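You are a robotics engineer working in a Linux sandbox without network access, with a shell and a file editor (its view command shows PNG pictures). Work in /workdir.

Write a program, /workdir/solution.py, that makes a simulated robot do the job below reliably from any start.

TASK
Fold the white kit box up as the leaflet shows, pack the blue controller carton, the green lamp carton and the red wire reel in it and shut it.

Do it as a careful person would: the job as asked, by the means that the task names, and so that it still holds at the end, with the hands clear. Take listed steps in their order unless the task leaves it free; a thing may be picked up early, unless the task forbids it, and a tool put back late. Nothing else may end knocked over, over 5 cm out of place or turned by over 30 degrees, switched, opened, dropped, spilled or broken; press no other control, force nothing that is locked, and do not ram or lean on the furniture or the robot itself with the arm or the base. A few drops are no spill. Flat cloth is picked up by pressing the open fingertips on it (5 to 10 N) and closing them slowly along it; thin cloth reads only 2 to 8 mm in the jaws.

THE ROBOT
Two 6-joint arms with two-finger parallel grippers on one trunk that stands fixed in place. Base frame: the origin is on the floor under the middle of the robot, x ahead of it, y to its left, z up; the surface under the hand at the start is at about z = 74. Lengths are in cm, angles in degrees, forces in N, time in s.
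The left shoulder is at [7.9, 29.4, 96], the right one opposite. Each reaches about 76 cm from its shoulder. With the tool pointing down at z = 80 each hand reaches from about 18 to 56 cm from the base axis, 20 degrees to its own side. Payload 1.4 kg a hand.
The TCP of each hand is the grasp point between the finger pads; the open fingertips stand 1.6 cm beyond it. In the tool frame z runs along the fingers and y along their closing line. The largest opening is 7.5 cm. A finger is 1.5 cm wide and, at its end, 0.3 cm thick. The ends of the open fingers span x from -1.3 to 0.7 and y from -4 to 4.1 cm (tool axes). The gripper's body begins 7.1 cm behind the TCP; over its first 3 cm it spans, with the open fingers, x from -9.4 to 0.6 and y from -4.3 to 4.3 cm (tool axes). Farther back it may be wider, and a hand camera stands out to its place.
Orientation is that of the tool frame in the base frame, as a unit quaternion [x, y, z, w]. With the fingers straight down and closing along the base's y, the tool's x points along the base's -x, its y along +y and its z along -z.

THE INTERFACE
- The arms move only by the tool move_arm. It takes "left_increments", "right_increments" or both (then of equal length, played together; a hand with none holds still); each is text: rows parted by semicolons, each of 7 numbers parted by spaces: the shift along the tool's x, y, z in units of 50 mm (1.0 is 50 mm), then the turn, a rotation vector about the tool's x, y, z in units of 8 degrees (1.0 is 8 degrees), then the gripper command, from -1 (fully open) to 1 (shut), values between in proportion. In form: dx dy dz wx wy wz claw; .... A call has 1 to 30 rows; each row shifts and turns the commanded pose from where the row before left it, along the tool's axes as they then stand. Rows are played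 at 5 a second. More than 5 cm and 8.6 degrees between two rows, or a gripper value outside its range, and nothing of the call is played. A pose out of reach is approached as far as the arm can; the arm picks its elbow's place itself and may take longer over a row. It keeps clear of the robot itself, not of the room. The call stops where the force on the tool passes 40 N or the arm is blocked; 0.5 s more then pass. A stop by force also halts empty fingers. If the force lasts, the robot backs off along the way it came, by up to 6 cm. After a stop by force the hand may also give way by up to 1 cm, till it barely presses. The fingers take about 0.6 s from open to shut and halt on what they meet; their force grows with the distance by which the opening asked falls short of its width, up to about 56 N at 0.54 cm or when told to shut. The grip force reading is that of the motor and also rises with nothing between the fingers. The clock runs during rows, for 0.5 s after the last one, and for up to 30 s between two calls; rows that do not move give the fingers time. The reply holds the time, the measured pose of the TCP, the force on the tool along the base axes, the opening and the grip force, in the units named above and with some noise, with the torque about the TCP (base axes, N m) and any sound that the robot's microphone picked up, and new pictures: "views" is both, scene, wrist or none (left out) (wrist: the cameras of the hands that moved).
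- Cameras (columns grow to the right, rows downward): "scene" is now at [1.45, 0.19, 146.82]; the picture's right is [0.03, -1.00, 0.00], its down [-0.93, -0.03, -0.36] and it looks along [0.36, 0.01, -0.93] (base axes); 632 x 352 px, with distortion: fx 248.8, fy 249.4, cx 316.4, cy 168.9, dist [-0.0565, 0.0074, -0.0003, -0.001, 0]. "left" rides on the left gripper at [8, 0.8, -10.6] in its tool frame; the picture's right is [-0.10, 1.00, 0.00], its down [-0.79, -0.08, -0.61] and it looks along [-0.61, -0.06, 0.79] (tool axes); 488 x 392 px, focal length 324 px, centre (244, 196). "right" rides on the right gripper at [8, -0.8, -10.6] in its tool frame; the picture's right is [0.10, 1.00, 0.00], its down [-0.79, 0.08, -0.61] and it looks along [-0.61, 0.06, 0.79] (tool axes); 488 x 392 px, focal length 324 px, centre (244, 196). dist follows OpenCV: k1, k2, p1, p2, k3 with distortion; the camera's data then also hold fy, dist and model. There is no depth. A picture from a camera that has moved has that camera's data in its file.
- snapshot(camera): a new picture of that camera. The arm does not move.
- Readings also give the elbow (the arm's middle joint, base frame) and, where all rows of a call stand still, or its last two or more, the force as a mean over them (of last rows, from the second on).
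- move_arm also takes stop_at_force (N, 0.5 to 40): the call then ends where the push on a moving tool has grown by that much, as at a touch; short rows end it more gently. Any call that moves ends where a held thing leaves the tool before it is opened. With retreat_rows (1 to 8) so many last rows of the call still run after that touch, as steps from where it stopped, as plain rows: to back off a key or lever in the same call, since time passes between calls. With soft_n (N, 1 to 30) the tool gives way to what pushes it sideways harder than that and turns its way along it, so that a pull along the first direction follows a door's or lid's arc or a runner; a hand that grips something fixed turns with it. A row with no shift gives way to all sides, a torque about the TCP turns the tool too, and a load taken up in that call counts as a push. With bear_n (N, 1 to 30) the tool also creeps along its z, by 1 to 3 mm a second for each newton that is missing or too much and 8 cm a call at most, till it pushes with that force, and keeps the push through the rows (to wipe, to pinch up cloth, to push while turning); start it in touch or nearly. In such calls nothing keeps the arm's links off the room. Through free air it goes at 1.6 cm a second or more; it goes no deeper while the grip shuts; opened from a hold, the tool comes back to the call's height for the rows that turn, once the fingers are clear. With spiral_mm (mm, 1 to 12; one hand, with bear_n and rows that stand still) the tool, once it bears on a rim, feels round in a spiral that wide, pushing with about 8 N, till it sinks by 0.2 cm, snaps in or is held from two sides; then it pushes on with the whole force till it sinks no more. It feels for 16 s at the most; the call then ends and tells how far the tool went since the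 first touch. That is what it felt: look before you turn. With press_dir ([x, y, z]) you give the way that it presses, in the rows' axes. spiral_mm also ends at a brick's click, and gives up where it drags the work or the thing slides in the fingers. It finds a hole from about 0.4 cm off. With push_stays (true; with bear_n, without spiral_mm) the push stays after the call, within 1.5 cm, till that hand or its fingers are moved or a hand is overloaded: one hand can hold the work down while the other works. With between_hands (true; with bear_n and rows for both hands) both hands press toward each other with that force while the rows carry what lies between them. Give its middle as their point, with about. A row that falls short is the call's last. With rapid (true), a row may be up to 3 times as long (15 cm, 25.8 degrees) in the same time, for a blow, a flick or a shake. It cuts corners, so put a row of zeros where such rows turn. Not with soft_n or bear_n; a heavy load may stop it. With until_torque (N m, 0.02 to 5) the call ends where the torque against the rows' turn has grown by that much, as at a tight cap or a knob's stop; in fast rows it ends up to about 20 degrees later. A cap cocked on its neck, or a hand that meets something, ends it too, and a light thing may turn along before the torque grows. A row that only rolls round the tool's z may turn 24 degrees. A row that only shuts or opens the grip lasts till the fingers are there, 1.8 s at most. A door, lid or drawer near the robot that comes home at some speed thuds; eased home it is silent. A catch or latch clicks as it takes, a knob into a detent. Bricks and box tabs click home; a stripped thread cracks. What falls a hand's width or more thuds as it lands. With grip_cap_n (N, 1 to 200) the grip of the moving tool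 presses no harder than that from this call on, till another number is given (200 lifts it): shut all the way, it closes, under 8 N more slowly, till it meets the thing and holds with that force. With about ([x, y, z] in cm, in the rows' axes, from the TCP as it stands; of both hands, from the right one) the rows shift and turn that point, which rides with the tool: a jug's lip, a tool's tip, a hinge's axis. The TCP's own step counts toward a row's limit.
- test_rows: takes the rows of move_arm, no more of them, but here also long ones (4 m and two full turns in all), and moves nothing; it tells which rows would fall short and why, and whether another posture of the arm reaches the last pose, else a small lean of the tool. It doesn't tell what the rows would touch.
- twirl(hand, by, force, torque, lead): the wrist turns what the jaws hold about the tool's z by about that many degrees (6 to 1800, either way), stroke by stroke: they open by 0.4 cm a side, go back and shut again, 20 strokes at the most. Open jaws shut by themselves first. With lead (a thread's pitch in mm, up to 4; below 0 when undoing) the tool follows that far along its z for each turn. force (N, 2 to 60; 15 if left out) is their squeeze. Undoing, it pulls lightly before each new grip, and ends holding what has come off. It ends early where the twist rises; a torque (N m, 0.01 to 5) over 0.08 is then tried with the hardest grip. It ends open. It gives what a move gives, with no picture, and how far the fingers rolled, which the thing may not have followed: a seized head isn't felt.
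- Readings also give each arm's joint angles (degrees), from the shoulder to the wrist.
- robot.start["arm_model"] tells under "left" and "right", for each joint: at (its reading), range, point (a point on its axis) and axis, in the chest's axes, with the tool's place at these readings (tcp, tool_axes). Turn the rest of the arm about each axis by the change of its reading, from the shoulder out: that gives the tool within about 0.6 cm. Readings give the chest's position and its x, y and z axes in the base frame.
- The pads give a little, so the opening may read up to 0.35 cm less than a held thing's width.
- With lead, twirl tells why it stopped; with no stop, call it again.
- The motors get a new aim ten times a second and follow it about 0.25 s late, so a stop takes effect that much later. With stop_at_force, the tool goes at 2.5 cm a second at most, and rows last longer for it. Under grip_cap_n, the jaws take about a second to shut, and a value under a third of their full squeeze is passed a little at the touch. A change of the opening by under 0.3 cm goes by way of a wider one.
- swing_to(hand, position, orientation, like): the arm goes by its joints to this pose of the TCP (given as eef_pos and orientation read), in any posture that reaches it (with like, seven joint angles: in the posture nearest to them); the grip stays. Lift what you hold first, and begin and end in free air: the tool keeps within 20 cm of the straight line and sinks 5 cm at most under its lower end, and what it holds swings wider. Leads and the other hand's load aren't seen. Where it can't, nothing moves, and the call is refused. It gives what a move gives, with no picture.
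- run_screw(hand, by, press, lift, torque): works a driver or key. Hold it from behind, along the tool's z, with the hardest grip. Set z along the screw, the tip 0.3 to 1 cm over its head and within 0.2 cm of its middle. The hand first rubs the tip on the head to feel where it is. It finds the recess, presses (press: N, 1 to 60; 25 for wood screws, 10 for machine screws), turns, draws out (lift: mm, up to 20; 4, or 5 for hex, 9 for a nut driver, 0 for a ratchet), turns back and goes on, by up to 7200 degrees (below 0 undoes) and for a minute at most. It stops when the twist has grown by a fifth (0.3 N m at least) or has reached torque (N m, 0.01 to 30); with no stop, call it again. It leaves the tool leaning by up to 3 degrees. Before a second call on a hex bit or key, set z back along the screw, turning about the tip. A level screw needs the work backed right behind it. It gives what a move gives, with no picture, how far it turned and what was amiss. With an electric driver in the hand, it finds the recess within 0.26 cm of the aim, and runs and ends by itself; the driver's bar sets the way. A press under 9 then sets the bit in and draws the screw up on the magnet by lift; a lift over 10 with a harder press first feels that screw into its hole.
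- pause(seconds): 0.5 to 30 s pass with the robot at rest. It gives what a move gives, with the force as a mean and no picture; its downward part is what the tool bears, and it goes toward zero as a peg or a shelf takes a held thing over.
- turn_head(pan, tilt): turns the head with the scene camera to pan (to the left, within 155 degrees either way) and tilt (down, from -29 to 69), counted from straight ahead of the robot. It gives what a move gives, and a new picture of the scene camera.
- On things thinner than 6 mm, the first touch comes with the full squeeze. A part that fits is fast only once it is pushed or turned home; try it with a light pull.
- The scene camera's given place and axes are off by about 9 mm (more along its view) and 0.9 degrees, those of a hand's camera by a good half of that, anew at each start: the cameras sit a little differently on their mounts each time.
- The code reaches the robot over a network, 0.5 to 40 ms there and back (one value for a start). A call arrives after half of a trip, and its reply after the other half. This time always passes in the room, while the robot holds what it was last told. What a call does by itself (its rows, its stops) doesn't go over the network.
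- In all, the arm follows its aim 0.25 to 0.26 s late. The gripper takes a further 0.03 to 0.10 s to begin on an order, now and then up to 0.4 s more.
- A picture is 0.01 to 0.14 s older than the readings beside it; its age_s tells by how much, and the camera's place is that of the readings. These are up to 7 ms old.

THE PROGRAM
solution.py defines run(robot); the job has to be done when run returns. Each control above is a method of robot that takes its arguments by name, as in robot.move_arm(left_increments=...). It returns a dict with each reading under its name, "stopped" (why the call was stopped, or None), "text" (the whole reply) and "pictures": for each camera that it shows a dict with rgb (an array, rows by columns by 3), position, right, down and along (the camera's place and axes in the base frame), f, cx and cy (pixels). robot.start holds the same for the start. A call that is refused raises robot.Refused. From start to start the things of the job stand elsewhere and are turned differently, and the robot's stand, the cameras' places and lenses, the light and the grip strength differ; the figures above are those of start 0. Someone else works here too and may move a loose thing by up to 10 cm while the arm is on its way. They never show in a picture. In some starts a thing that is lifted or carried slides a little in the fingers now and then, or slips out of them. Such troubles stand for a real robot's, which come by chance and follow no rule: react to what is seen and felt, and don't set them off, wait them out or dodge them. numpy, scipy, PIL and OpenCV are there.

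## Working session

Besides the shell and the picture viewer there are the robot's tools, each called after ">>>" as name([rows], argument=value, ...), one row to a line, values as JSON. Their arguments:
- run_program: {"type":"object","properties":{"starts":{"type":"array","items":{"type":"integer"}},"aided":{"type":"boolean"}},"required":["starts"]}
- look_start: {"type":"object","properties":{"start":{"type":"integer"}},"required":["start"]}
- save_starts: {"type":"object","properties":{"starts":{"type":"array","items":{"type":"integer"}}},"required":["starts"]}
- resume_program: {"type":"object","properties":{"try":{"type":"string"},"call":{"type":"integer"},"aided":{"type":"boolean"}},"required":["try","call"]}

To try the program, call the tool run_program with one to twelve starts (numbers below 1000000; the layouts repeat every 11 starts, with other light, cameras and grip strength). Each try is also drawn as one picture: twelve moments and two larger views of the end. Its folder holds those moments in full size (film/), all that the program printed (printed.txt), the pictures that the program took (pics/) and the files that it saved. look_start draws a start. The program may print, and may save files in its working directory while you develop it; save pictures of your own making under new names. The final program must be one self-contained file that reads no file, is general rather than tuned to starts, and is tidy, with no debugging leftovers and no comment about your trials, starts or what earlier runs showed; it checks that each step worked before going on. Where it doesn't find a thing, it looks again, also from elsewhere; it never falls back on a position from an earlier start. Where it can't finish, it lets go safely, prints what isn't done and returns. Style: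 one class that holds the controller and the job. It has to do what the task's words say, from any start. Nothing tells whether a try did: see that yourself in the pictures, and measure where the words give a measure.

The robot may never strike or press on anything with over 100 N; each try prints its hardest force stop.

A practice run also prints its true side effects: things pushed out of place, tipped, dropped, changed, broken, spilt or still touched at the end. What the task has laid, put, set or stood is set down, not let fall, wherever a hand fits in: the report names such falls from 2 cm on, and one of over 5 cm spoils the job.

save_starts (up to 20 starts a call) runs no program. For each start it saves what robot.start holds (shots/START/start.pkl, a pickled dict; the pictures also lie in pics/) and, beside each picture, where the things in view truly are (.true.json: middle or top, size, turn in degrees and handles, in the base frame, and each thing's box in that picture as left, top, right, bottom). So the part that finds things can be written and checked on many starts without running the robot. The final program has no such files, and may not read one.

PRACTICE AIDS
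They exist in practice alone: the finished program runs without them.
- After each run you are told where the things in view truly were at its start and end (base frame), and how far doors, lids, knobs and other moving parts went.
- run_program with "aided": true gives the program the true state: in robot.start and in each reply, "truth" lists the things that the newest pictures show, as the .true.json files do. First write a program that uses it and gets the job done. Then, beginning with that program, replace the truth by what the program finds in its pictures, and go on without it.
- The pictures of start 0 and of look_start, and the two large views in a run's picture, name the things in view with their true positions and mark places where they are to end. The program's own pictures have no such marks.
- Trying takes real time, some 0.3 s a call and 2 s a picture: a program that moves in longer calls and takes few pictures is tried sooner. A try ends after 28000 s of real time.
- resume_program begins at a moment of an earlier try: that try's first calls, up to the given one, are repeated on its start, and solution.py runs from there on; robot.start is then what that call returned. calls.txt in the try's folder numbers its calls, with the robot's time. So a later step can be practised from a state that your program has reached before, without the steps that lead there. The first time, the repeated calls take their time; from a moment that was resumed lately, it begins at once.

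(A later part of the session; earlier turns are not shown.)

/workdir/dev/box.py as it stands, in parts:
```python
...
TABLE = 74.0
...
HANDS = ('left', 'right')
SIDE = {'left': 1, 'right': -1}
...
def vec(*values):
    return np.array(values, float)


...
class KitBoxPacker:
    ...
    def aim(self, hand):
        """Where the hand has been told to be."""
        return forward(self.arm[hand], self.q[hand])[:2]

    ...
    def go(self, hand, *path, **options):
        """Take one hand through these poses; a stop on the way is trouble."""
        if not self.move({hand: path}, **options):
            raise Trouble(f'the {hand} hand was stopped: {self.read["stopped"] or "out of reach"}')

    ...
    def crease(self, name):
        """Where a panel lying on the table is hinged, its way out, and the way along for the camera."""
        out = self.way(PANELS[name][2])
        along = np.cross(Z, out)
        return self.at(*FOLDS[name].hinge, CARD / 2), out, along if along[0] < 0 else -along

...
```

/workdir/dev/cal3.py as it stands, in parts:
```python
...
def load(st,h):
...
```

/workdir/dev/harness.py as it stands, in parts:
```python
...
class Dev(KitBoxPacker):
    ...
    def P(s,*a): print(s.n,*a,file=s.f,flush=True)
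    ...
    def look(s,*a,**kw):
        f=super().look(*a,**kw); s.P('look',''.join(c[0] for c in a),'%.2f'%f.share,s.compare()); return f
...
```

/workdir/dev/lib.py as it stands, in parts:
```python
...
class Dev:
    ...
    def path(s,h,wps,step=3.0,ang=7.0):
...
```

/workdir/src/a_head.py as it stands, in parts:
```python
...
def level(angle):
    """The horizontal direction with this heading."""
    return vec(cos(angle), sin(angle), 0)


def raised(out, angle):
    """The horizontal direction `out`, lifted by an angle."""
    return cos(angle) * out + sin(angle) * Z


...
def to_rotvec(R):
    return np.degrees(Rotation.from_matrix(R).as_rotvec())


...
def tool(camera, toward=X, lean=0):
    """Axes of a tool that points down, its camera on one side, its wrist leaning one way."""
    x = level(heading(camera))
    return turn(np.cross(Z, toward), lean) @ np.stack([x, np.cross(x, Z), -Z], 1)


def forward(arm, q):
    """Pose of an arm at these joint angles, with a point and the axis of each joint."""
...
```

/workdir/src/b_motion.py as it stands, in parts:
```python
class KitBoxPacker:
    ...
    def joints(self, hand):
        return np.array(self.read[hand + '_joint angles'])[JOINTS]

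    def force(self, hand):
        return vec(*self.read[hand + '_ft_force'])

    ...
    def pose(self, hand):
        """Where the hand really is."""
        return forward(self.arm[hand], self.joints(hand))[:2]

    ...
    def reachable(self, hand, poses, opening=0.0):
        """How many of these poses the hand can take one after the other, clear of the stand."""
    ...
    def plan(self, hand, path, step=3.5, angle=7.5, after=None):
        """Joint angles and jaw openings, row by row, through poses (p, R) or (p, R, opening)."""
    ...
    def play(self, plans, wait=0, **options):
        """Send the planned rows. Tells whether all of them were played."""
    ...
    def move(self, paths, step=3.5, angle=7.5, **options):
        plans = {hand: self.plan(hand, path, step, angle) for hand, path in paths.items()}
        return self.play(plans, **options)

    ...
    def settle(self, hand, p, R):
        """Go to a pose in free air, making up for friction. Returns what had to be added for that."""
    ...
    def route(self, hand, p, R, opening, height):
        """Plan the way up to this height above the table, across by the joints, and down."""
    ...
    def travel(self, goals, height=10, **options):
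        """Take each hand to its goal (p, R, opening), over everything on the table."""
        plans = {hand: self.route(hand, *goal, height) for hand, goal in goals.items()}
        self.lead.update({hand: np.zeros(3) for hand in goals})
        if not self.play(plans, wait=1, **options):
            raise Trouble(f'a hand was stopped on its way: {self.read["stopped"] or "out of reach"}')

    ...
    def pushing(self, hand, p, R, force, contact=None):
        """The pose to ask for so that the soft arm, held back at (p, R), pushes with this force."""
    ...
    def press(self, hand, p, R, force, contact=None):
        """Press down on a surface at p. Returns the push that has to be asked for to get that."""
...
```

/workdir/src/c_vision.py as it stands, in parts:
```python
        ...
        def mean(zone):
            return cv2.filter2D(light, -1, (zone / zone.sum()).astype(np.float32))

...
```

>>> resume_program(try="049_start2", call=137, aided=true)

```text
start 2: the program ran to its end; ended at 373 s after 92 calls; force stops 7, the hardest at 40 N; side effects: none; picture: runs/050_start2/film.png
truly, at the start (base frame, cm): white kit box middle [37.2, 7.1, 74.1], turned -94.0 degrees; blue controller carton middle [22.4, 28.5, 74.9], turned -149.0 degrees; white kit box inside top [37.4, 7.1, 74.3], turned -94.0 degrees; green lamp carton middle [21.4, -28.6, 74.9], turned -104.0 degrees; red wire reel middle [54.5, -27.0, 74.9], turned -81.0 degrees; white kit box front wall middle [28.0, 7.7, 74.1], turned to -0.0 degrees (shut 90.0, open 0.0); white kit box wall top middle [25.1, 7.8, 74.1], turned to -0.0 degrees (shut 90.0, open 0.0); white kit box left front ear middle [28.7, 18.8, 74.1], turned to -0.0 degrees (shut 90.0, open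 0.0); white kit box inner wall middle [22.3, 8.0, 74.1], turned to -0.0 degrees (shut 90.0, open 0.0); white kit box right front ear middle [27.3, -3.5, 74.1], turned to -0.0 degrees (shut 90.0, open 0.0); white kit box right side middle [36.5, -4.1, 74.1], turned to -0.0 degrees (shut 90.0, open 0.0); white kit box left side middle [37.9, 18.3, 74.1], turned to -0.0 degrees (shut 90.0, open 0.0); white kit box back wall middle [46.4, 6.5, 74.1], turned to -0.0 degrees (shut 90.0, open 0.0); white kit box right back ear middle [45.7, -4.7, 74.1], turned to 0.0 degrees (shut 90.0, open 0.0); white kit box left back ear middle [47.1, 17.7, 74.1], turned to 0.0 degrees (shut 90.0, open 0.0); white kit box lid middle [55.1, 6.0, 74.1], turned to -0.0 degrees (shut 90.0, open 0.0)
truly, at the end (base frame, cm): white kit box middle [35.2, 2.0, 74.1], turned -88.0 degrees; blue controller carton middle [32.2, 37.7, 74.9], turned -178.0 degrees; white kit box inside top [35.3, 2.0, 74.3], turned -88.0 degrees; green lamp carton middle [32.8, -37.7, 74.9], turned -178.0 degrees; red wire reel middle [42.6, -37.6, 74.9], turned -170.0 degrees; white kit box left side middle [34.8, 13.2, 74.2], turned to 0.3 degrees (shut 90.0, open 0.0); white kit box left front ear middle [25.6, 12.9, 74.2], turned to 0.2 degrees (shut 90.0, open 0.0); white kit box left back ear middle [44.0, 13.4, 74.2], turned to 0.3 degrees (shut 90.0, open 0.0); white kit box front wall middle [25.9, 1.7, 74.2], turned to 0.0 degrees (shut 90.0, open 0.0); white kit box back wall middle [44.4, 2.2, 74.2], turned to 0.0 degrees (shut 90.0, open 0.0); white kit box wall top middle [23.0, 1.6, 74.2], turned to -0.0 degrees (shut 90.0, open 0.0); white kit box left lid wing middle [53.1, 12.6, 74.2], turned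 to 0.2 degrees (shut 90.0, open 0.0); white kit box inner wall middle [20.2, 1.5, 74.2], turned to 0.0 degrees (shut 90.0, open 0.0); white kit box lid middle [53.1, 2.5, 74.2], turned to -0.0 degrees (shut 90.0, open 0.0); white kit box right side middle [35.5, -9.2, 74.2], turned to 0.2 degrees (shut 90.0, open 0.0); white kit box right front ear middle [26.3, -9.5, 74.2], turned to 0.0 degrees (shut 90.0, open 0.0)
truly, parts that move: white kit box front wall turns from 90 (shut) to 0 (open) degrees: -0 at the start, -0 to 0.1 on the way, 0 at the end; white kit box wall top turns from 90 (shut) to 0 (open) degrees: -0 at the start, -0 to -0 on the way, -0 at the end; white kit box left front ear turns from 90 (shut) to 0 (open) degrees: -0 at the start, -0 to 0.2 on the way, 0.2 at the end; white kit box inner wall turns from 90 (shut) to 0 (open) degrees: -0 at the start, -0 to -0 on the way, 0 at the end; white kit box right front ear turns from 90 (shut) to 0 (open) degrees: -0 at the start, -0 to -0 on the way, 0 at the end; white kit box right side turns from 90 (shut) to 0 (open) degrees: -0 at the start, -0 to 0.2 on the way, 0.2 at the end; white kit box left side turns from 90 (shut) to 0 (open) degrees: -0 at the start, -0 to 0.3 on the way, 0.3 at the end; white kit box back wall turns from 90 (shut) to 0 (open) degrees: -0 at the start, -0 to -0 on the way, 0 at the end
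FAILED the left side does not stay up
```

```bash
cd /workdir && cut -c1-170 runs/050_start2/log.txt | head -42
```

```text
137 resumed (np.float64(0.06196152422705919), '/workdir/runs/049_start2/ck0137.key')
138 look  0.79 box [ 36.1   1.  -89.5] err [ 0.6 -0.2 -0.5] 
139 approach/travel l[-11.3  -0.6   7. ] F[-1 -1  1] w6.7 LS=0 RS=0 box [35.5, 1.2, 74.2] -89.0 0
141 look ls 0.80 box [ 36.1   1.  -89.4] err [ 0.6 -0.2 -0.4] 
142 pinch/settle l[-11.4  -0.5   1.2] F[0 0 1] w6.7 LS=0 RS=0 box [35.5, 1.2, 74.2] -89.0 0
143 pinch/settle l[-11.2   0.1   1.2] F[-1 -3  1] w6.7 LS=0 RS=0 box [35.5, 1.2, 74.2] -89.0 0
144 pinch/press l[-11.5  -0.6  -0. ] F[ 0  1 10] w6.7 LS=0 RS=0 box [35.5, 1.2, 74.2] -89.0 0
145 pinch/press l[-11.7  -0.7  -0.3] F[ 2  0 25] w6.7 LS=0 RS=0 box [35.5, 1.2, 74.2] -89.0 0
146   ! stopped in row 4 (left hand): the force on the tool passed its limit at 40 N (the readings are from after the stop); the commanded pose is now the measured one
146 fold_up/pinch l[-11.4  -0.5  -0.1] F[-1 -2  4] w6.0 LS=0 RS=0 box [35.5, 1.5, 74.1] -89.0 0
147 fold_up/pinch l[-11.5  -0.6  -0.1] F[ 0 -2  5] w6.2 LS=0 RS=0 box [35.4, 1.4, 74.1] -89.0 0
148 fold_up/pinch l[-11.7  -0.1   0.5] F[ 0  2 -1] w6.7 LS=0 RS=0 box [35.5, 1.3, 74.1] -89.0 0
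149 fold_up/pinch l[-11.1   0.2   6.6] F[-1  0  0] w6.7 LS=0 RS=0 box [35.5, 1.3, 74.1] -89.0 0
151 look ls 0.81 box [ 36.    1.1 -89.3] err [ 0.5 -0.2 -0.3] 
152 approach/travel l[-11.4  -0.2   7.2] F[-1  0  2] w6.7 LS=0 RS=0 box [35.5, 1.3, 74.1] -89.0 0
154 look ls 0.82 box [ 36.1   1.  -89.3] err [ 0.6 -0.3 -0.3] 
155 pinch/settle l[-11.6  -0.5   1.3] F[ 0 -1  2] w6.7 LS=0 RS=0 box [35.5, 1.3, 74.1] -89.0 0
156 pinch/settle l[-11.4   0.1   1.2] F[-1 -3  1] w6.7 LS=0 RS=0 box [35.5, 1.3, 74.1] -89.0 0
157 pinch/press l[-11.6  -0.4   0.1] F[0 0 1] w6.7 LS=0 RS=0 box [35.5, 1.3, 74.1] -89.0 0
158 pinch/press l[-11.9  -0.5  -0.3] F[ 7  3 27] w6.6 LS=0 RS=0 box [35.5, 1.3, 74.1] -89.0 0
159   ! stopped in row 5 (left hand): the force on the tool passed its limit at 40 N (the readings are from after the stop); the commanded pose is now the measured one
159 fold_up/pinch l[-11.5  -0.3  -0.1] F[-1 -1  5] w6.0 LS=0 RS=0 box [35.4, 1.5, 74.1] -89.0 0
160 fold_up/pinch l[-11.4  -0.4  -0. ] F[2 4 7] w6.5 LS=0 RS=0 box [35.4, 1.3, 74.1] -89.0 0
161 fold_up/pinch l[-11.8  -0.2   0.6] F[ 2  2 -2] w6.6 LS=0 RS=0 box [35.4, 1.3, 74.2] -89.0 0
162 fold_up/pinch l[-11.2   0.2   6.8] F[-1  1 -2] w6.6 LS=0 RS=0 box [35.4, 1.3, 74.2] -89.0 0
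164 look ls 0.80 box [ 35.9   1.2 -89.2] err [ 0.5 -0.1 -0.2] 
165 approach/travel l[-11.6  -0.3   7.1] F[0 0 1] w6.6 LS=0 RS=0 box [35.4, 1.3, 74.2] -89.0 0
167 look ls 0.81 box [ 36.    1.1 -89.2] err [ 0.6 -0.2 -0.2] FW=3(0)
168 pinch/settle l[-11.9  -0.2   1.5] F[1 1 0] w6.6 LS=0 RS=0 box [35.4, 1.3, 74.2] -89.0 0
169 pinch/settle l[-11.5  -0.1   1.3] F[-1 -1  1] w6.6 LS=0 RS=0 box [35.4, 1.3, 74.2] -89.0 0
170 pinch/press l[-11.7  -0.3   0.2] F[1 0 2] w6.6 LS=0 RS=0 box [35.4, 1.3, 74.2] -89.0 0
171 pinch/press l[-12.   -0.7  -0.4] F[ 2  2 26] w6.6 LS=0 RS=0 box [35.4, 1.3, 74.1] -89.0 0
172   ! stopped in row 3 (left hand): the force on the tool passed its limit at 40 N (the readings are from after the stop); the commanded pose is now the measured one
172 fold_up/pinch l[-11.7  -0.4  -0.1] F[-2 -2  4] w6.0 LS=0 RS=0 box [35.4, 1.6, 74.1] -89.0 0
173 fold_up/pinch l[-11.6  -0.4  -0. ] F[-1 -2  4] w6.2 LS=0 RS=0 box [35.4, 1.5, 74.1] -89.0 0
174 fold_up/pinch l[-11.9  -0.2   0.6] F[ 1  1 -1] w6.7 LS=0 RS=0 box [35.3, 1.4, 74.1] -89.0 0
175 fold_up/pinch l[-11.    0.6   6.9] F[ 0  0 -2] w6.7 LS=0 RS=0 box [35.3, 1.4, 74.1] -89.0 0
177 look ls 0.81 box [ 35.9   1.2 -89.1] err [ 0.6 -0.2 -0.1] FW=3(0)
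178 approach/travel l[-11.3  -0.2   7.3] F[0 0 2] w6.7 LS=0 RS=0 box [35.3, 1.4, 74.1] -89.0 0
180 look ls 0.81 box [ 36.    1.2 -89.1] err [ 0.7 -0.2 -0.1] FW=3(0)
181 pinch/settle l[-11.4  -0.5   1.1] F[ 0 -1  1] w6.7 LS=0 RS=0 box [35.3, 1.4, 74.1] -89.0 0
182 pinch/settle l[-11.3   0.2   1.2] F[-1 -3  2] w6.7 LS=0 RS=0 box [35.3, 1.4, 74.1] -89.0 0
```

```bash
cd /workdir && sed -n 140,150p runs/050_start2/calls.txt | cut -c1-700; grep -n "pinch\|press" runs/023_*/log.txt runs/022_*/log.txt runs/021_*/log.txt | cut -c1-140 | head; grep -n "^1[0-9][0-9]\|^[0-9][0-9] " runs/027_*/calls.txt | sed -n '/^.*13[23]/p' | cut -c1-500 | head -4
```

```text
140 275.8 s snapshot
141 275.9 s snapshot
142 277.6 s move_arm
143 278.6 s move_arm
144 279.7 s move_arm
145 280.9 s move_arm
146 282.0 s move_arm
147 284.6 s pause
148 285.9 s move_arm
149 286.8 s move_arm
150 286.9 s snapshot
runs/023_start0/log.txt:6:76 press r [11.6 -0.3 -0.2] [-5.  4. 26.] w6.6 box 34.7 4.5 74.1 y-76 t0 LS=88 LB=-35
runs/023_start0/log.txt:7:77 pinch r [11.5 -0.4 -0.3] [ 0.  3. 25.] w4.7 box 34.8 3.8 74.2 y-76 t0 LS=88 LB=-35
runs/022_start0/log.txt:5:71 press r [11.5 -0.2 -0.2] [-3.  1. 25.] w6.7 box 36.5 -0.9 74.1 y-73 t0 LS=16
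runs/022_start0/log.txt:6:72 pinch r [11.4 -0.3 -0.2] [ 1.  2. 24.] w4.8 box 36.7 -1.4 74.2 y-73 t0 LS=16
runs/021_start0/log.txt:3:34 press l [-11.6  -0.3  -0. ] [-0.  1. 27.] w6.7 box 34.7 4.7 74.1 y-77 t0 
runs/021_start0/log.txt:4:35 pinch l [-11.2  -0.3  -0. ] [-2.  2. 24.] w5.6 box 34.7 4.8 74.1 y-77 t0 
runs/021_start0/log.txt:14:68 press r [9.7 1.1 0.5] [-1.  2. 27.] w6.6 box 36.8 -1.3 74.2 y-74 t0 LS=17
runs/021_start0/log.txt:15:69 pinch r [11.   1.3  0.1] [ 6.  1. 23.] w3.0 box 36.7 -1.2 74.2 y-74 t0 LS=17
85:85 132.6 s move_arm
86:86 133.8 s move_arm
132:132 207.7 s move_arm
133:133 209.6 s move_arm
```

```bash
cd /workdir && cat > solution.py <<'EOF'
import sys; sys.path.insert(0,'/workdir/dev')
from harness import *
def run(robot):
    s=Dev(robot); s.verbose=True; s.strict=True; s.watch=['left side']; hand='left'; name='left side'
    s.look(); length=5.15
    hinge, out, along = s.crease(name)
    def astride(inner, width, lean): return inner + width / 2 * raised(out, -lean), tool(along, out, lean)
    wide=length+1.5; hinge=hinge+0.15*Z; inner=hinge-0.7*out
    for lean,F in ((4,20),(2,27),(6,20)):
        s.P('---',lean,F)
        s.travel({hand:(*astride(inner+3*Z,wide,lean),wide)},height=3,grip_cap_n=200)
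        s.settle(hand,*astride(inner+1.3*Z,wide,lean)); push=-s.press(hand,*astride(inner,wide,lean),F,inner)*Z; s.P(push,to_rotvec(s.pose(hand)[1]@tool(along,out,lean).T))
        s.move({hand:[s.pushing(hand,*astride(inner,length+0.6,lean),push,inner)]})
        for w in (6.3,6.0,5.7,5.3,0):
            ok=s.move({hand:[(*s.aim(hand),w)]},grip_cap_n=17); s.P(s.read['left_grasp_force'],s.read['left_ft_force'],s.read['left_torque'])
            if not ok: break
        s.go(hand,(*astride(inner+0.9*Z,wide,lean),wide),wait=2,step=0.7)
EOF
```

```text
(no output)
```

>>> resume_program(try="049_start2", call=137, aided=true)

```text
start 2: the program ran to its end; ended at 334 s after 37 calls; force stops 0; side effects: none; picture: runs/051_start2/film.png
truly, at the start (base frame, cm): white kit box middle [37.2, 7.1, 74.1], turned -94.0 degrees; blue controller carton middle [22.4, 28.5, 74.9], turned -149.0 degrees; white kit box inside top [37.4, 7.1, 74.3], turned -94.0 degrees; green lamp carton middle [21.4, -28.6, 74.9], turned -104.0 degrees; red wire reel middle [54.5, -27.0, 74.9], turned -81.0 degrees; white kit box front wall middle [28.0, 7.7, 74.1], turned to -0.0 degrees (shut 90.0, open 0.0); white kit box wall top middle [25.1, 7.8, 74.1], turned to -0.0 degrees (shut 90.0, open 0.0); white kit box left front ear middle [28.7, 18.8, 74.1], turned to -0.0 degrees (shut 90.0, open 0.0); white kit box inner wall middle [22.3, 8.0, 74.1], turned to -0.0 degrees (shut 90.0, open 0.0); white kit box right front ear middle [27.3, -3.5, 74.1], turned to -0.0 degrees (shut 90.0, open 0.0); white kit box right side middle [36.5, -4.1, 74.1], turned to -0.0 degrees (shut 90.0, open 0.0); white kit box left side middle [37.9, 18.3, 74.1], turned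 to -0.0 degrees (shut 90.0, open 0.0); white kit box back wall middle [46.4, 6.5, 74.1], turned to -0.0 degrees (shut 90.0, open 0.0); white kit box right back ear middle [45.7, -4.7, 74.1], turned to 0.0 degrees (shut 90.0, open 0.0); white kit box left back ear middle [47.1, 17.7, 74.1], turned to 0.0 degrees (shut 90.0, open 0.0); white kit box lid middle [55.1, 6.0, 74.1], turned to -0.0 degrees (shut 90.0, open 0.0)
truly, at the end (base frame, cm): white kit box middle [35.5, 1.2, 74.2], turned -89.0 degrees; blue controller carton middle [32.2, 37.7, 74.9], turned -178.0 degrees; white kit box inside top [35.6, 1.2, 74.3], turned -89.0 degrees; green lamp carton middle [32.8, -37.7, 74.9], turned -178.0 degrees; red wire reel middle [42.6, -37.6, 74.9], turned -170.0 degrees; white kit box left side middle [35.3, 12.4, 74.2], turned to -0.1 degrees (shut 90.0, open 0.0); white kit box left front ear middle [26.0, 12.2, 74.2], turned to 0.1 degrees (shut 90.0, open 0.0); white kit box left back ear middle [44.4, 12.6, 74.2], turned to 0.2 degrees (shut 90.0, open 0.0); white kit box front wall middle [26.2, 1.0, 74.2], turned to 0.0 degrees (shut 90.0, open 0.0); white kit box back wall middle [44.7, 1.4, 74.2], turned to 0.0 degrees (shut 90.0, open 0.0); white kit box wall top middle [23.3, 1.0, 74.2], turned to 0.0 degrees (shut 90.0, open 0.0); white kit box inner wall middle [20.5, 0.9, 74.2], turned to 0.0 degrees (shut 90.0, open 0.0); white kit box left lid wing middle [53.5, 11.6, 74.2], turned to 0.1 degrees (shut 90.0, open 0.0); white kit box lid middle [53.4, 1.5, 74.2], turned to -0.0 degrees (shut 90.0, open 0.0); white kit box right side middle [35.7, -10.0, 74.2], turned to 0.2 degrees (shut 90.0, open 0.0); white kit box right front ear middle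 [26.4, -10.2, 74.2], turned to 0.0 degrees (shut 90.0, open 0.0)
truly, parts that move: white kit box front wall turns from 90 (shut) to 0 (open) degrees: -0 at the start, -0 to -0 on the way, 0 at the end; white kit box wall top turns from 90 (shut) to 0 (open) degrees: -0 at the start, -0 to -0 on the way, 0 at the end; white kit box left front ear turns from 90 (shut) to 0 (open) degrees: -0 at the start, -0 to 0.1 on the way, 0.1 at the end; white kit box inner wall turns from 90 (shut) to 0 (open) degrees: -0 at the start, -0 to -0 on the way, 0 at the end; white kit box right front ear turns from 90 (shut) to 0 (open) degrees: -0 at the start, -0 to -0 on the way, 0 at the end; white kit box right side turns from 90 (shut) to 0 (open) degrees: -0 at the start, -0 to 0.2 on the way, 0.2 at the end; white kit box left side turns from 90 (shut) to 0 (open) degrees: -0 at the start, -0.1 to 0.2 on the way, -0.1 at the end; white kit box back wall turns from 90 (shut) to 0 (open) degrees: -0 at the start, -0 to 0.1 on the way, 0 at the end
```

```bash
cd /workdir && cut -c1-130 runs/051_start2/log.txt | sed 's/box \[.*//' | head -70
```

```text
137 resumed (np.float64(0.06196152422705919), '/workdir/runs/049_start2/ck0137.key')
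138 look  0.79 
138 --- 4 20
139 travel l[-11.5  -0.4   2.7] F[-1 -2  1] w6.7 LS=0 
140 settle l[-11.5  -0.5   1.1] F[-1 -1  1] w6.7 LS=0 
141 settle l[-11.1   0.2   1.3] F[-1 -3  0] w6.7 LS=0 
142 press l[-11.5  -0.5  -0. ] F[ 0  1 10] w6.7 LS=0 
143 press l[-11.7  -0.5  -0.2] F[ 1  0 20] w6.7 LS=0 
143 [-0.   -0.   -7.28] [ 1.1   0.25 -0.85]
144  l[-11.5  -0.5  -0.2] F[ 0  1 20] w6.7 LS=0 
145  l[-11.5  -0.5  -0.1] F[-2  0 18] w6.5 LS=0 
145 2.8 [0.3, 2.2, 17.7] [-0.2, -0.19, 0.03]
146  l[-11.5  -0.6  -0.2] F[ 2  0 19] w6.3 LS=0 
146 0.0 [-0.4, -2.0, 18.7] [0.12, -0.24, -0.08]
147  l[-11.4  -0.6  -0.2] F[-1  1 20] w5.9 LS=0 
147 4.7 [0.5, 1.2, 19.8] [-0.04, -0.19, -0.03]
148  l[-11.4  -0.5  -0.2] F[-2  1 19] w5.5 LS=0 
148 12.7 [0.5, 2.5, 19.4] [-0.17, -0.24, 0.0]
149  l[-11.4  -0.6  -0.2] F[-2  5 20] w5.3 LS=0 
149 13.7 [4.5, 1.9, 20.4] [-0.15, -0.14, -0.01]
150  l[-11.2  -0.5   0.4] F[ 1  1 -1] w6.6 LS=0 
150 --- 2 27
151 travel l[-11.2  -0.4   2.6] F[ 0  0 -2] w6.6 LS=0 
152 settle l[-11.2  -0.3   1.3] F[0 0 1] w6.6 LS=0 
153 settle l[-11.2  -0.    1.3] F[-1 -3  0] w6.6 LS=0 
154 press l[-11.4  -0.5   0. ] F[0 0 1] w6.6 LS=0 
155 press l[-11.6  -0.9  -0.3] F[-2  0 28] w6.6 LS=0 
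155 [ -0.    -0.   -18.13] [ 0.45  1.21 -0.53]
156  l[-11.5  -0.9  -0.3] F[-5  1 27] w6.6 LS=0 
157  l[-11.3  -0.9  -0.3] F[-3  3 28] w6.2 LS=0 
157 0.1 [3.1, 2.6, 28.1] [-0.96, -0.27, 0.08]
158  l[-11.4  -0.9  -0.3] F[-5  2 30] w6.2 LS=0 
158 0.1 [1.9, 5.2, 29.9] [-0.99, -0.3, 0.09]
159  l[-11.2  -0.9  -0.3] F[-1  4 29] w5.8 LS=0 
159 9.0 [3.8, 0.8, 28.6] [-0.66, -0.27, 0.07]
160  l[-11.1  -0.9  -0.3] F[-4  2 29] w5.8 LS=0 
160 14.6 [1.7, 3.6, 28.6] [-0.94, -0.3, 0.11]
161  l[-11.1  -0.9  -0.3] F[-3  2 29] w5.8 LS=0 
161 13.8 [1.5, 2.9, 28.7] [-0.89, -0.27, 0.13]
162  l[-11.3  -0.4   0.5] F[ 0  0 -2] w6.6 LS=0 
162 --- 6 20
163 travel l[-11.4  -0.6   2.5] F[ 1  3 -1] w6.6 LS=0 
164 settle l[-11.3  -0.6   0.9] F[0 0 2] w6.6 LS=0 
165 settle l[-11.2   0.1   1.2] F[-2 -4  1] w6.6 LS=0 
166 press l[-11.4  -0.6   0.1] F[ 0  3 11] w6.6 LS=0 
167 press l[-11.6  -0.5  -0. ] F[ 1  0 20] w6.6 LS=0 
167 [-0.   -0.   -6.09] [1.3  0.44 0.  ]
168  l[-11.4  -0.5  -0. ] F[-1  0 18] w6.6 LS=0 
169  l[-11.5  -0.7  -0.1] F[-1  1 18] w6.3 LS=0 
169 0.0 [1.0, 1.1, 17.9] [0.53, -0.21, -0.06]
170  l[-11.6  -0.6  -0.1] F[-1  0 18] w6.0 LS=0 
170 0.0 [0.0, 1.5, 18.1] [0.52, -0.19, -0.01]
171  l[-11.8  -0.6  -0.1] F[-2  0 16] w5.7 LS=0 
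171 0.1 [-0.2, 1.5, 16.4] [0.5, -0.16, 0.01]
172  l[-11.8  -0.7  -0.2] F[-3  0 16] w5.3 LS=0 
172 3.6 [0.2, 2.6, 16.3] [0.16, -0.16, -0.01]
173  l[-11.8  -0.7  -0.1] F[-5  1 16] w4.5 LS=0 
173 14.4 [0.5, 5.2, 16.2] [-0.27, -0.15, 0.08]
174  l[-11.4  -0.4   0.2] F[ 1  2 -1] w6.7 LS=-0 
```

```bash
cd /workdir && cat > solution.py <<'EOF'
import sys; sys.path.insert(0,'/workdir/dev')
from harness import *
def run(robot):
    s=Dev(robot); rng=np.random.default_rng(1); D=[]
    for k in range(12):
        goals={}
        for h in HANDS:
            while True:
                p=vec(rng.uniform(28,48),SIDE[h]*rng.uniform(12,35),TABLE+rng.uniform(6,12)); R=tool(level(180+rng.uniform(-60,60)),SIDE[h]*Y,rng.uniform(0,35))
                if s.reachable(h,[(p,R),(p+5*Z+3*X,R)])==2: break
            goals[h]=(p,R,0)
        for j in range(7):
            if j==0: plans={h:s.route(h,*goals[h],9) for h in HANDS}
            else: plans={h:s.plan(h,[(s.aim(h)[0]+rng.normal(size=3)*rng.choice([0.3,1.0]),s.aim(h)[1])],step=rng.choice([0.7,3])) for h in HANDS}
            s.play(plans,wait=int(j%2==0))
            D.append({h:([q for q,_ in plans[h]],s.joints(h),s.force(h)) for h in HANDS})
    pickle.dump((D,s.arm),open('fr.pkl','wb'))
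EOF
```

```text
(no output)
```

>>> run_program(starts=[2,7])

```text
start 2: the program ran to its end; ended at 113 s after 84 calls; force stops 0; side effects: none; picture: runs/052_start2/film.png
truly, at the start (base frame, cm): white kit box middle [37.2, 7.1, 74.1], turned -94.0 degrees; blue controller carton middle [22.4, 28.5, 74.9], turned -149.0 degrees; white kit box inside top [37.4, 7.1, 74.3], turned -94.0 degrees; green lamp carton middle [21.4, -28.6, 74.9], turned -104.0 degrees; red wire reel middle [54.5, -27.0, 74.9], turned -81.0 degrees; white kit box front wall middle [28.0, 7.7, 74.1], turned to -0.0 degrees (shut 90.0, open 0.0); white kit box wall top middle [25.1, 7.8, 74.1], turned to -0.0 degrees (shut 90.0, open 0.0); white kit box left front ear middle [28.7, 18.8, 74.1], turned to -0.0 degrees (shut 90.0, open 0.0); white kit box inner wall middle [22.3, 8.0, 74.1], turned to -0.0 degrees (shut 90.0, open 0.0); white kit box right front ear middle [27.3, -3.5, 74.1], turned to -0.0 degrees (shut 90.0, open 0.0); white kit box right side middle [36.5, -4.1, 74.1], turned to -0.0 degrees (shut 90.0, open 0.0); white kit box left side middle [37.9, 18.3, 74.1], turned to -0.0 degrees (shut 90.0, open 0.0); white kit box back wall middle [46.4, 6.5, 74.1], turned to -0.0 degrees (shut 90.0, open 0.0); white kit box right back ear middle [45.7, -4.7, 74.1], turned to 0.0 degrees (shut 90.0, open 0.0); white kit box left back ear middle [47.1, 17.7, 74.1], turned to 0.0 degrees (shut 90.0, open 0.0); white kit box lid middle [55.1, 6.0, 74.1], turned to -0.0 degrees (shut 90.0, open 0.0)
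truly, at the end (base frame, cm): white kit box middle [37.2, 7.1, 74.1], turned -94.0 degrees; blue controller carton middle [22.4, 28.5, 74.9], turned -149.0 degrees; white kit box inside top [37.4, 7.1, 74.3], turned -94.0 degrees; green lamp carton middle [21.4, -28.6, 74.9], turned -104.0 degrees; red wire reel middle [54.5, -27.0, 74.9], turned -81.0 degrees; white kit box left side middle [37.9, 18.3, 74.1], turned to -0.0 degrees (shut 90.0, open 0.0); white kit box right side middle [36.5, -4.1, 74.1], turned to -0.0 degrees (shut 90.0, open 0.0); white kit box left front ear middle [28.7, 18.8, 74.1], turned to -0.0 degrees (shut 90.0, open 0.0); white kit box right front ear middle [27.3, -3.5, 74.1], turned to -0.0 degrees (shut 90.0, open 0.0); white kit box left back ear middle [47.1, 17.7, 74.1], turned to 0.0 degrees (shut 90.0, open 0.0); white kit box right back ear middle [45.7, -4.7, 74.1], turned to 0.0 degrees (shut 90.0, open 0.0); white kit box left lid wing middle [56.0, 16.0, 74.1], turned to 0.0 degrees (shut 90.0, open 0.0); white kit box front wall middle [28.0, 7.7, 74.1], turned to -0.0 degrees (shut 90.0, open 0.0); white kit box right lid wing middle [54.8, -4.1, 74.1], turned to 0.0 degrees (shut 90.0, open 0.0); white kit box wall top middle [25.1, 7.8, 74.1], turned to -0.0 degrees (shut 90.0, open 0.0); white kit box back wall middle [46.4, 6.5, 74.1], turned to -0.0 degrees (shut 90.0, open 0.0)
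truly, parts that move: white kit box front wall turns from 90 (shut) to 0 (open) degrees: -0 at the start, -0 to -0 on the way, -0 at the end; white kit box wall top turns from 90 (shut) to 0 (open) degrees: -0 at the start, -0 to -0 on the way, -0 at the end; white kit box left front ear turns from 90 (shut) to 0 (open) degrees: -0 at the start, -0 to -0 on the way, -0 at the end; white kit box inner wall turns from 90 (shut) to 0 (open) degrees: -0 at the start, -0 to -0 on the way, -0 at the end; white kit box right front ear turns from 90 (shut) to 0 (open) degrees: -0 at the start, -0 to -0 on the way, -0 at the end; white kit box right side turns from 90 (shut) to 0 (open) degrees: -0 at the start, -0 to -0 on the way, -0 at the end; white kit box left side turns from 90 (shut) to 0 (open) degrees: -0 at the start, -0 to -0 on the way, -0 at the end; white kit box back wall turns from 90 (shut) to 0 (open) degrees: -0 at the start, -0 to -0 on the way, -0 at the end

start 7: the program ran to its end; ended at 113 s after 84 calls; force stops 0; side effects: none; picture: runs/052_start7/film.png
truly, at the start (base frame, cm): white kit box middle [49.0, -3.1, 74.1], turned -178.0 degrees; blue controller carton middle [34.0, 22.0, 74.9], turned 58.0 degrees; white kit box inside top [49.0, -3.2, 74.3], turned -178.0 degrees; green lamp carton middle [30.5, -11.0, 74.9], turned 61.0 degrees; red wire reel middle [38.3, -33.2, 74.9], turned 127.0 degrees; white kit box right lid wing middle [39.4, -21.6, 74.1], turned to 0.0 degrees (shut 90.0, open 0.0); white kit box right back ear middle [38.1, -12.6, 74.1], turned to 0.0 degrees (shut 90.0, open 0.0); white kit box lid middle [49.5, -21.0, 74.1], turned to -0.0 degrees (shut 90.0, open 0.0); white kit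 box right side middle [37.8, -3.4, 74.1], turned to -0.0 degrees (shut 90.0, open 0.0); white kit box back wall middle [49.3, -12.3, 74.1], turned to -0.0 degrees (shut 90.0, open 0.0); white kit box lid flap middle [49.7, -29.2, 74.1], turned to 0.0 degrees (shut 90.0, open 0.0); white kit box right front ear middle [37.6, 5.9, 74.1], turned to -0.0 degrees (shut 90.0, open 0.0); white kit box left lid wing middle [59.6, -21.0, 74.1], turned to 0.0 degrees (shut 90.0, open 0.0); white kit box left back ear middle [60.5, -11.9, 74.1], turned to 0.0 degrees (shut 90.0, open 0.0); white kit box wall top middle [48.7, 9.0, 74.1], turned to -0.0 degrees (shut 90.0, open 0.0); white kit box inner wall middle [48.6, 11.9, 74.1], turned to -0.0 degrees (shut 90.0, open 0.0)
truly, at the end (base frame, cm): white kit box middle [49.0, -3.1, 74.1], turned -178.0 degrees; blue controller carton middle [34.0, 22.0, 74.9], turned 58.0 degrees; white kit box inside top [49.0, -3.2, 74.3], turned -178.0 degrees; green lamp carton middle [30.5, -11.0, 74.9], turned 61.0 degrees; red wire reel middle [38.3, -33.2, 74.9], turned 127.0 degrees; white kit box right back ear middle [38.1, -12.6, 74.1], turned to 0.0 degrees (shut 90.0, open 0.0); white kit box right lid wing middle [39.4, -21.6, 74.1], turned to 0.0 degrees (shut 90.0, open 0.0); white kit box right side middle [37.8, -3.4, 74.1], turned to -0.0 degrees (shut 90.0, open 0.0); white kit box back wall middle [49.3, -12.3, 74.1], turned to -0.0 degrees (shut 90.0, open 0.0); white kit box lid middle [49.5, -21.0, 74.1], turned to -0.0 degrees (shut 90.0, open 0.0); white kit box right front ear middle [37.6, 5.9, 74.1], turned to -0.0 degrees (shut 90.0, open 0.0); white kit box inner wall middle [48.6, 11.9, 74.1], turned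 to -0.0 degrees (shut 90.0, open 0.0); white kit box lid flap middle [49.7, -29.2, 74.1], turned to 0.0 degrees (shut 90.0, open 0.0); white kit box wall top middle [48.7, 9.0, 74.1], turned to -0.0 degrees (shut 90.0, open 0.0); white kit box front wall middle [48.8, 6.1, 74.1], turned to -0.0 degrees (shut 90.0, open 0.0); white kit box left back ear middle [60.5, -11.9, 74.1], turned to 0.0 degrees (shut 90.0, open 0.0)
truly, parts that move: white kit box right lid wing turns from 90 (shut) to 0 (open) degrees: 0 at the start, 0 to 0 on the way, 0 at the end; white kit box right back ear turns from 90 (shut) to 0 (open) degrees: 0 at the start, 0 to 0 on the way, 0 at the end; white kit box lid turns from 90 (shut) to 0 (open) degrees: -0 at the start, -0 to -0 on the way, -0 at the end; white kit box right side turns from 90 (shut) to 0 (open) degrees: -0 at the start, -0 to -0 on the way, -0 at the end; white kit box back wall turns from 90 (shut) to 0 (open) degrees: -0 at the start, -0 to -0 on the way, -0 at the end; white kit box lid flap turns from 90 (shut) to 0 (open) degrees: 0 at the start, 0 to 0 on the way, 0 at the end; white kit box right front ear turns from 90 (shut) to 0 (open) degrees: -0 at the start, -0 to -0 on the way, -0 at the end; white kit box left lid wing turns from 90 (shut) to 0 (open) degrees: 0 at the start, 0 to 0 on the way, 0 at the end
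```

```bash
cd /workdir && cat > dev/fr.py <<'EOF'
import sys,glob; sys.path.insert(0,'/workdir/dev')
from harness import *
for f in sorted(glob.glob('runs/052*/fr.pkl')):
    D,arm=pickle.load(open(f,'rb'))
    for h in HANDS:
        err=np.array([d[h][1]-d[h][0][-1] for d in D]); print(f,h,'mean',err.mean(0),'std',err.std(0),'range',np.percentile(err,5,axis=0),np.percentile(err,95,axis=0))
        # play operator
        def sim(j,lo,hi):
            x=D[0][h][1][j]; out=[]
            for d in D[1:]:
                for q in d[h][0]: x=np.clip(x,q[j]+lo,q[j]+hi)
                out.append(x-d[h][1][j]); x=d[h][1][j]
            return np.array(out)
        res=[least_squares(lambda x:sim(j,x[0]-x[1],x[0]+x[1]),[0,0.3]) for j in range(6)]
        print('  off',np.array([r.x[0] for r in res]),'band',np.array([r.x[1] for r in res]),'resid',np.array([r.fun.std() for r in res]))
        e=np.array([forward(arm[h],d[h][1])[0]-forward(arm[h],d[h][0][-1])[0] for d in D]); print('  tip err',e.mean(0),e.std(0))
        rs=np.array([r.fun for r in res]).T
        e=np.array([forward(arm[h],d[h][1])[0]-forward(arm[h],d[h][1]+r)[0] for d,r in zip(D[1:],rs)]); print('  tip resid',e.mean(0),e.std(0))
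EOF
python3 dev/fr.py
```

```text
runs/052_start2/fr.pkl left mean [-0.03  0.06 -0.1   0.18  0.09 -0.17] std [0.15 0.31 0.33 0.42 0.44 0.56] range [-0.29 -0.41 -0.61 -0.48 -0.6  -1.02] [0.21 0.61 0.49 0.71 0.57 0.67]
  off [-0.05  0.09 -0.08  0.09  0.01 -0.14] band [0.1  0.27 0.19 0.43 0.52 0.71] resid [0.11 0.2  0.28 0.2  0.06 0.17]
  tip err [-0.04  0.06 -0.  ] [0.15 0.15 0.14]
  tip resid [ 0.01 -0.    0.01] [0.12 0.07 0.09]
runs/052_start2/fr.pkl right mean [ 0.11 -0.    0.03  0.06  0.05  0.2 ] std [0.18 0.29 0.36 0.49 0.44 0.48] range [-0.17 -0.37 -0.75 -0.69 -0.51 -0.53] [0.39 0.42 0.54 0.89 0.65 0.83]
  off [ 0.1  -0.01  0.03  0.01  0.09  0.12] band [0.08 0.23 0.17 0.45 0.54 0.51] resid [0.16 0.2  0.32 0.29 0.08 0.15]
  tip err [-0.07  0.04 -0.02] [0.17 0.16 0.15]
  tip resid [-0.02 -0.01 -0.01] [0.12 0.09 0.09]
runs/052_start7/fr.pkl left mean [-0.   -0.08  0.03  0.24  0.15 -0.09] std [0.12 0.34 0.31 0.39 0.43 0.5 ] range [-0.17 -0.65 -0.44 -0.35 -0.51 -0.75] [0.16 0.42 0.6  0.87 0.63 0.69]
  off [-0.   -0.04  0.04  0.17  0.06 -0.06] band [0.04 0.31 0.22 0.38 0.51 0.6 ] resid [0.11 0.17 0.24 0.21 0.05 0.12]
  tip err [-0.11  0.04  0.03] [0.14 0.13 0.15]
  tip resid [ 0.01 -0.    0.  ] [0.1  0.06 0.08]
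runs/052_start7/fr.pkl right mean [0.07 0.08 0.01 0.19 0.02 0.1 ] std [0.13 0.33 0.31 0.49 0.49 0.45] range [-0.1  -0.51 -0.48 -0.61 -0.63 -0.64] [0.31 0.58 0.55 0.89 0.72 0.62]
  off [0.07 0.05 0.04 0.1  0.09 0.02] band [0.07 0.3  0.2  0.52 0.6  0.5 ] resid [0.11 0.19 0.25 0.19 0.07 0.13]
  tip err [-0.11  0.03 -0.04] [0.17 0.17 0.16]
  tip resid [ 0.01 -0.    0.  ] [0.1  0.07 0.07]
```

```bash
cd /workdir && cat > dev/fr2.py <<'EOF'
import sys,glob; sys.path.insert(0,'/workdir/dev')
from harness import *
for f in sorted(glob.glob('runs/052*/fr.pkl'))[:1]:
    D,arm=pickle.load(open(f,'rb'))
    h='left'
    for j in (1,2):
        rows=[]
        for a,d in zip(D,D[1:]):
            pl=[a[h][0][-1]]+d[h][0]
            rows.append((pl[-1][j]-pl[-2][j],pl[-1][j]-a[h][1][j],d[h][1][j]-pl[-1][j],len(pl)-1))
        rows=np.array(sorted(rows)); print(j); print(' | '.join('%.2f %.2f e%.2f n%d'%tuple(r) for r in rows[::2]))
EOF
python3 dev/fr2.py
```

```text
1
-4.30 -4.27 e0.57 n1 | -2.02 -1.98 e0.78 n1 | -1.38 -1.02 e0.22 n1 | -1.21 -3.25 e-0.05 n3 | -1.07 -3.33 e0.43 n3 | -1.02 -1.01 e0.51 n1 | -0.95 -0.83 e0.03 n1 | -0.92 -0.94 e-0.26 n1 | -0.84 -0.50 e0.30 n1 | -0.78 -1.18 e0.18 n1 | -0.75 -0.56 e0.46 n1 | -0.67 -0.29 e0.19 n1 | -0.47 -0.32 e0.02 n1 | -0.43 -1.01 e0.41 n1 | -0.24 0.20 e-0.30 n1 | -0.20 -0.33 e0.23 n2 | -0.17 -0.25 e-0.05 n2 | -0.00 -0.11 e0.11 n1 | 0.00 -17.12 e0.42 n7 | 0.00 22.76 e-0.46 n15 | 0.10 -13.09 e0.29 n11 | 0.21 0.37 e-0.27 n1 | 0.33 0.76 e-0.26 n1 | 0.36 0.71 e-0.11 n3 | 0.37 0.55 e-0.05 n1 | 0.41 0.56 e-0.16 n1 | 0.43 0.44 e0.06 n1 | 0.47 0.55 e-0.15 n1 | 0.65 0.70 e-0.40 n1 | 0.71 -6.07 e-0.23 n8 | 0.76 0.10 e0.10 n1 | 0.79 1.26 e-0.16 n1 | 0.83 0.99 e-0.09 n1 | 0.90 1.06 e-0.16 n1 | 1.09 2.51 e-0.01 n20 | 1.14 1.58 e-0.38 n1 | 1.25 5.77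 e0.03 n5 | 1.29 1.34 e-0.44 n1 | 2.24 1.82 e0.28 n1 | 2.68 2.98 e-0.38 n1 | 3.46 3.29 e0.01 n1 | 4.27 4.25 e-0.05 n1
2
-7.14 -6.94 e0.54 n1 | -2.38 -2.54 e0.14 n1 | -2.02 -2.24 e0.04 n1 | -1.83 -1.69 e-0.01 n1 | -1.70 -2.94 e0.14 n2 | -1.51 -1.18 e-0.12 n1 | -1.34 -0.94 e0.04 n1 | -1.13 -0.99 e0.09 n1 | -0.90 -1.19 e0.49 n1 | -0.70 -2.16 e0.16 n3 | -0.66 -0.02 e-0.48 n1 | -0.56 -0.55 e0.15 n1 | -0.52 -1.00 e0.60 n1 | -0.47 -0.29 e0.19 n1 | -0.36 -0.96 e0.26 n1 | -0.33 -0.07 e-0.03 n1 | -0.31 -0.60 e0.30 n1 | -0.11 0.24 e-0.14 n1 | -0.05 -0.03 e-0.17 n1 | 0.00 -41.36 e0.56 n15 | 0.00 15.70 e-0.30 n7 | 0.05 0.28 e-0.18 n1 | 0.21 1.14 e-0.14 n3 | 0.30 1.54 e-0.24 n3 | 0.49 -0.01 e0.31 n1 | 0.55 1.90 e-0.40 n3 | 0.65 1.13 e-0.23 n1 | 0.71 10.88 e-0.28 n8 | 0.74 0.87 e-0.27 n1 | 0.91 2.67 e0.13 n3 | 0.95 1.92 e-0.72 n1 | 1.07 1.14 e-0.04 n1 | 1.15 -43.57 e-0.53 n14 | 1.29 1.16 e-0.26 n1 | 1.41 1.58 e-0.48 n1 | 1.49 1.66 e-0.26 n1 | 1.60 1.11 e-0.11 n1 | 1.73 2.28 e-0.78 n1 | 2.88 2.33 e0.17 n1 | 3.23 2.92 e0.48 n1 | 3.74 3.75 e-0.45 n1 | 6.85 7.11 e0.29 n1
```

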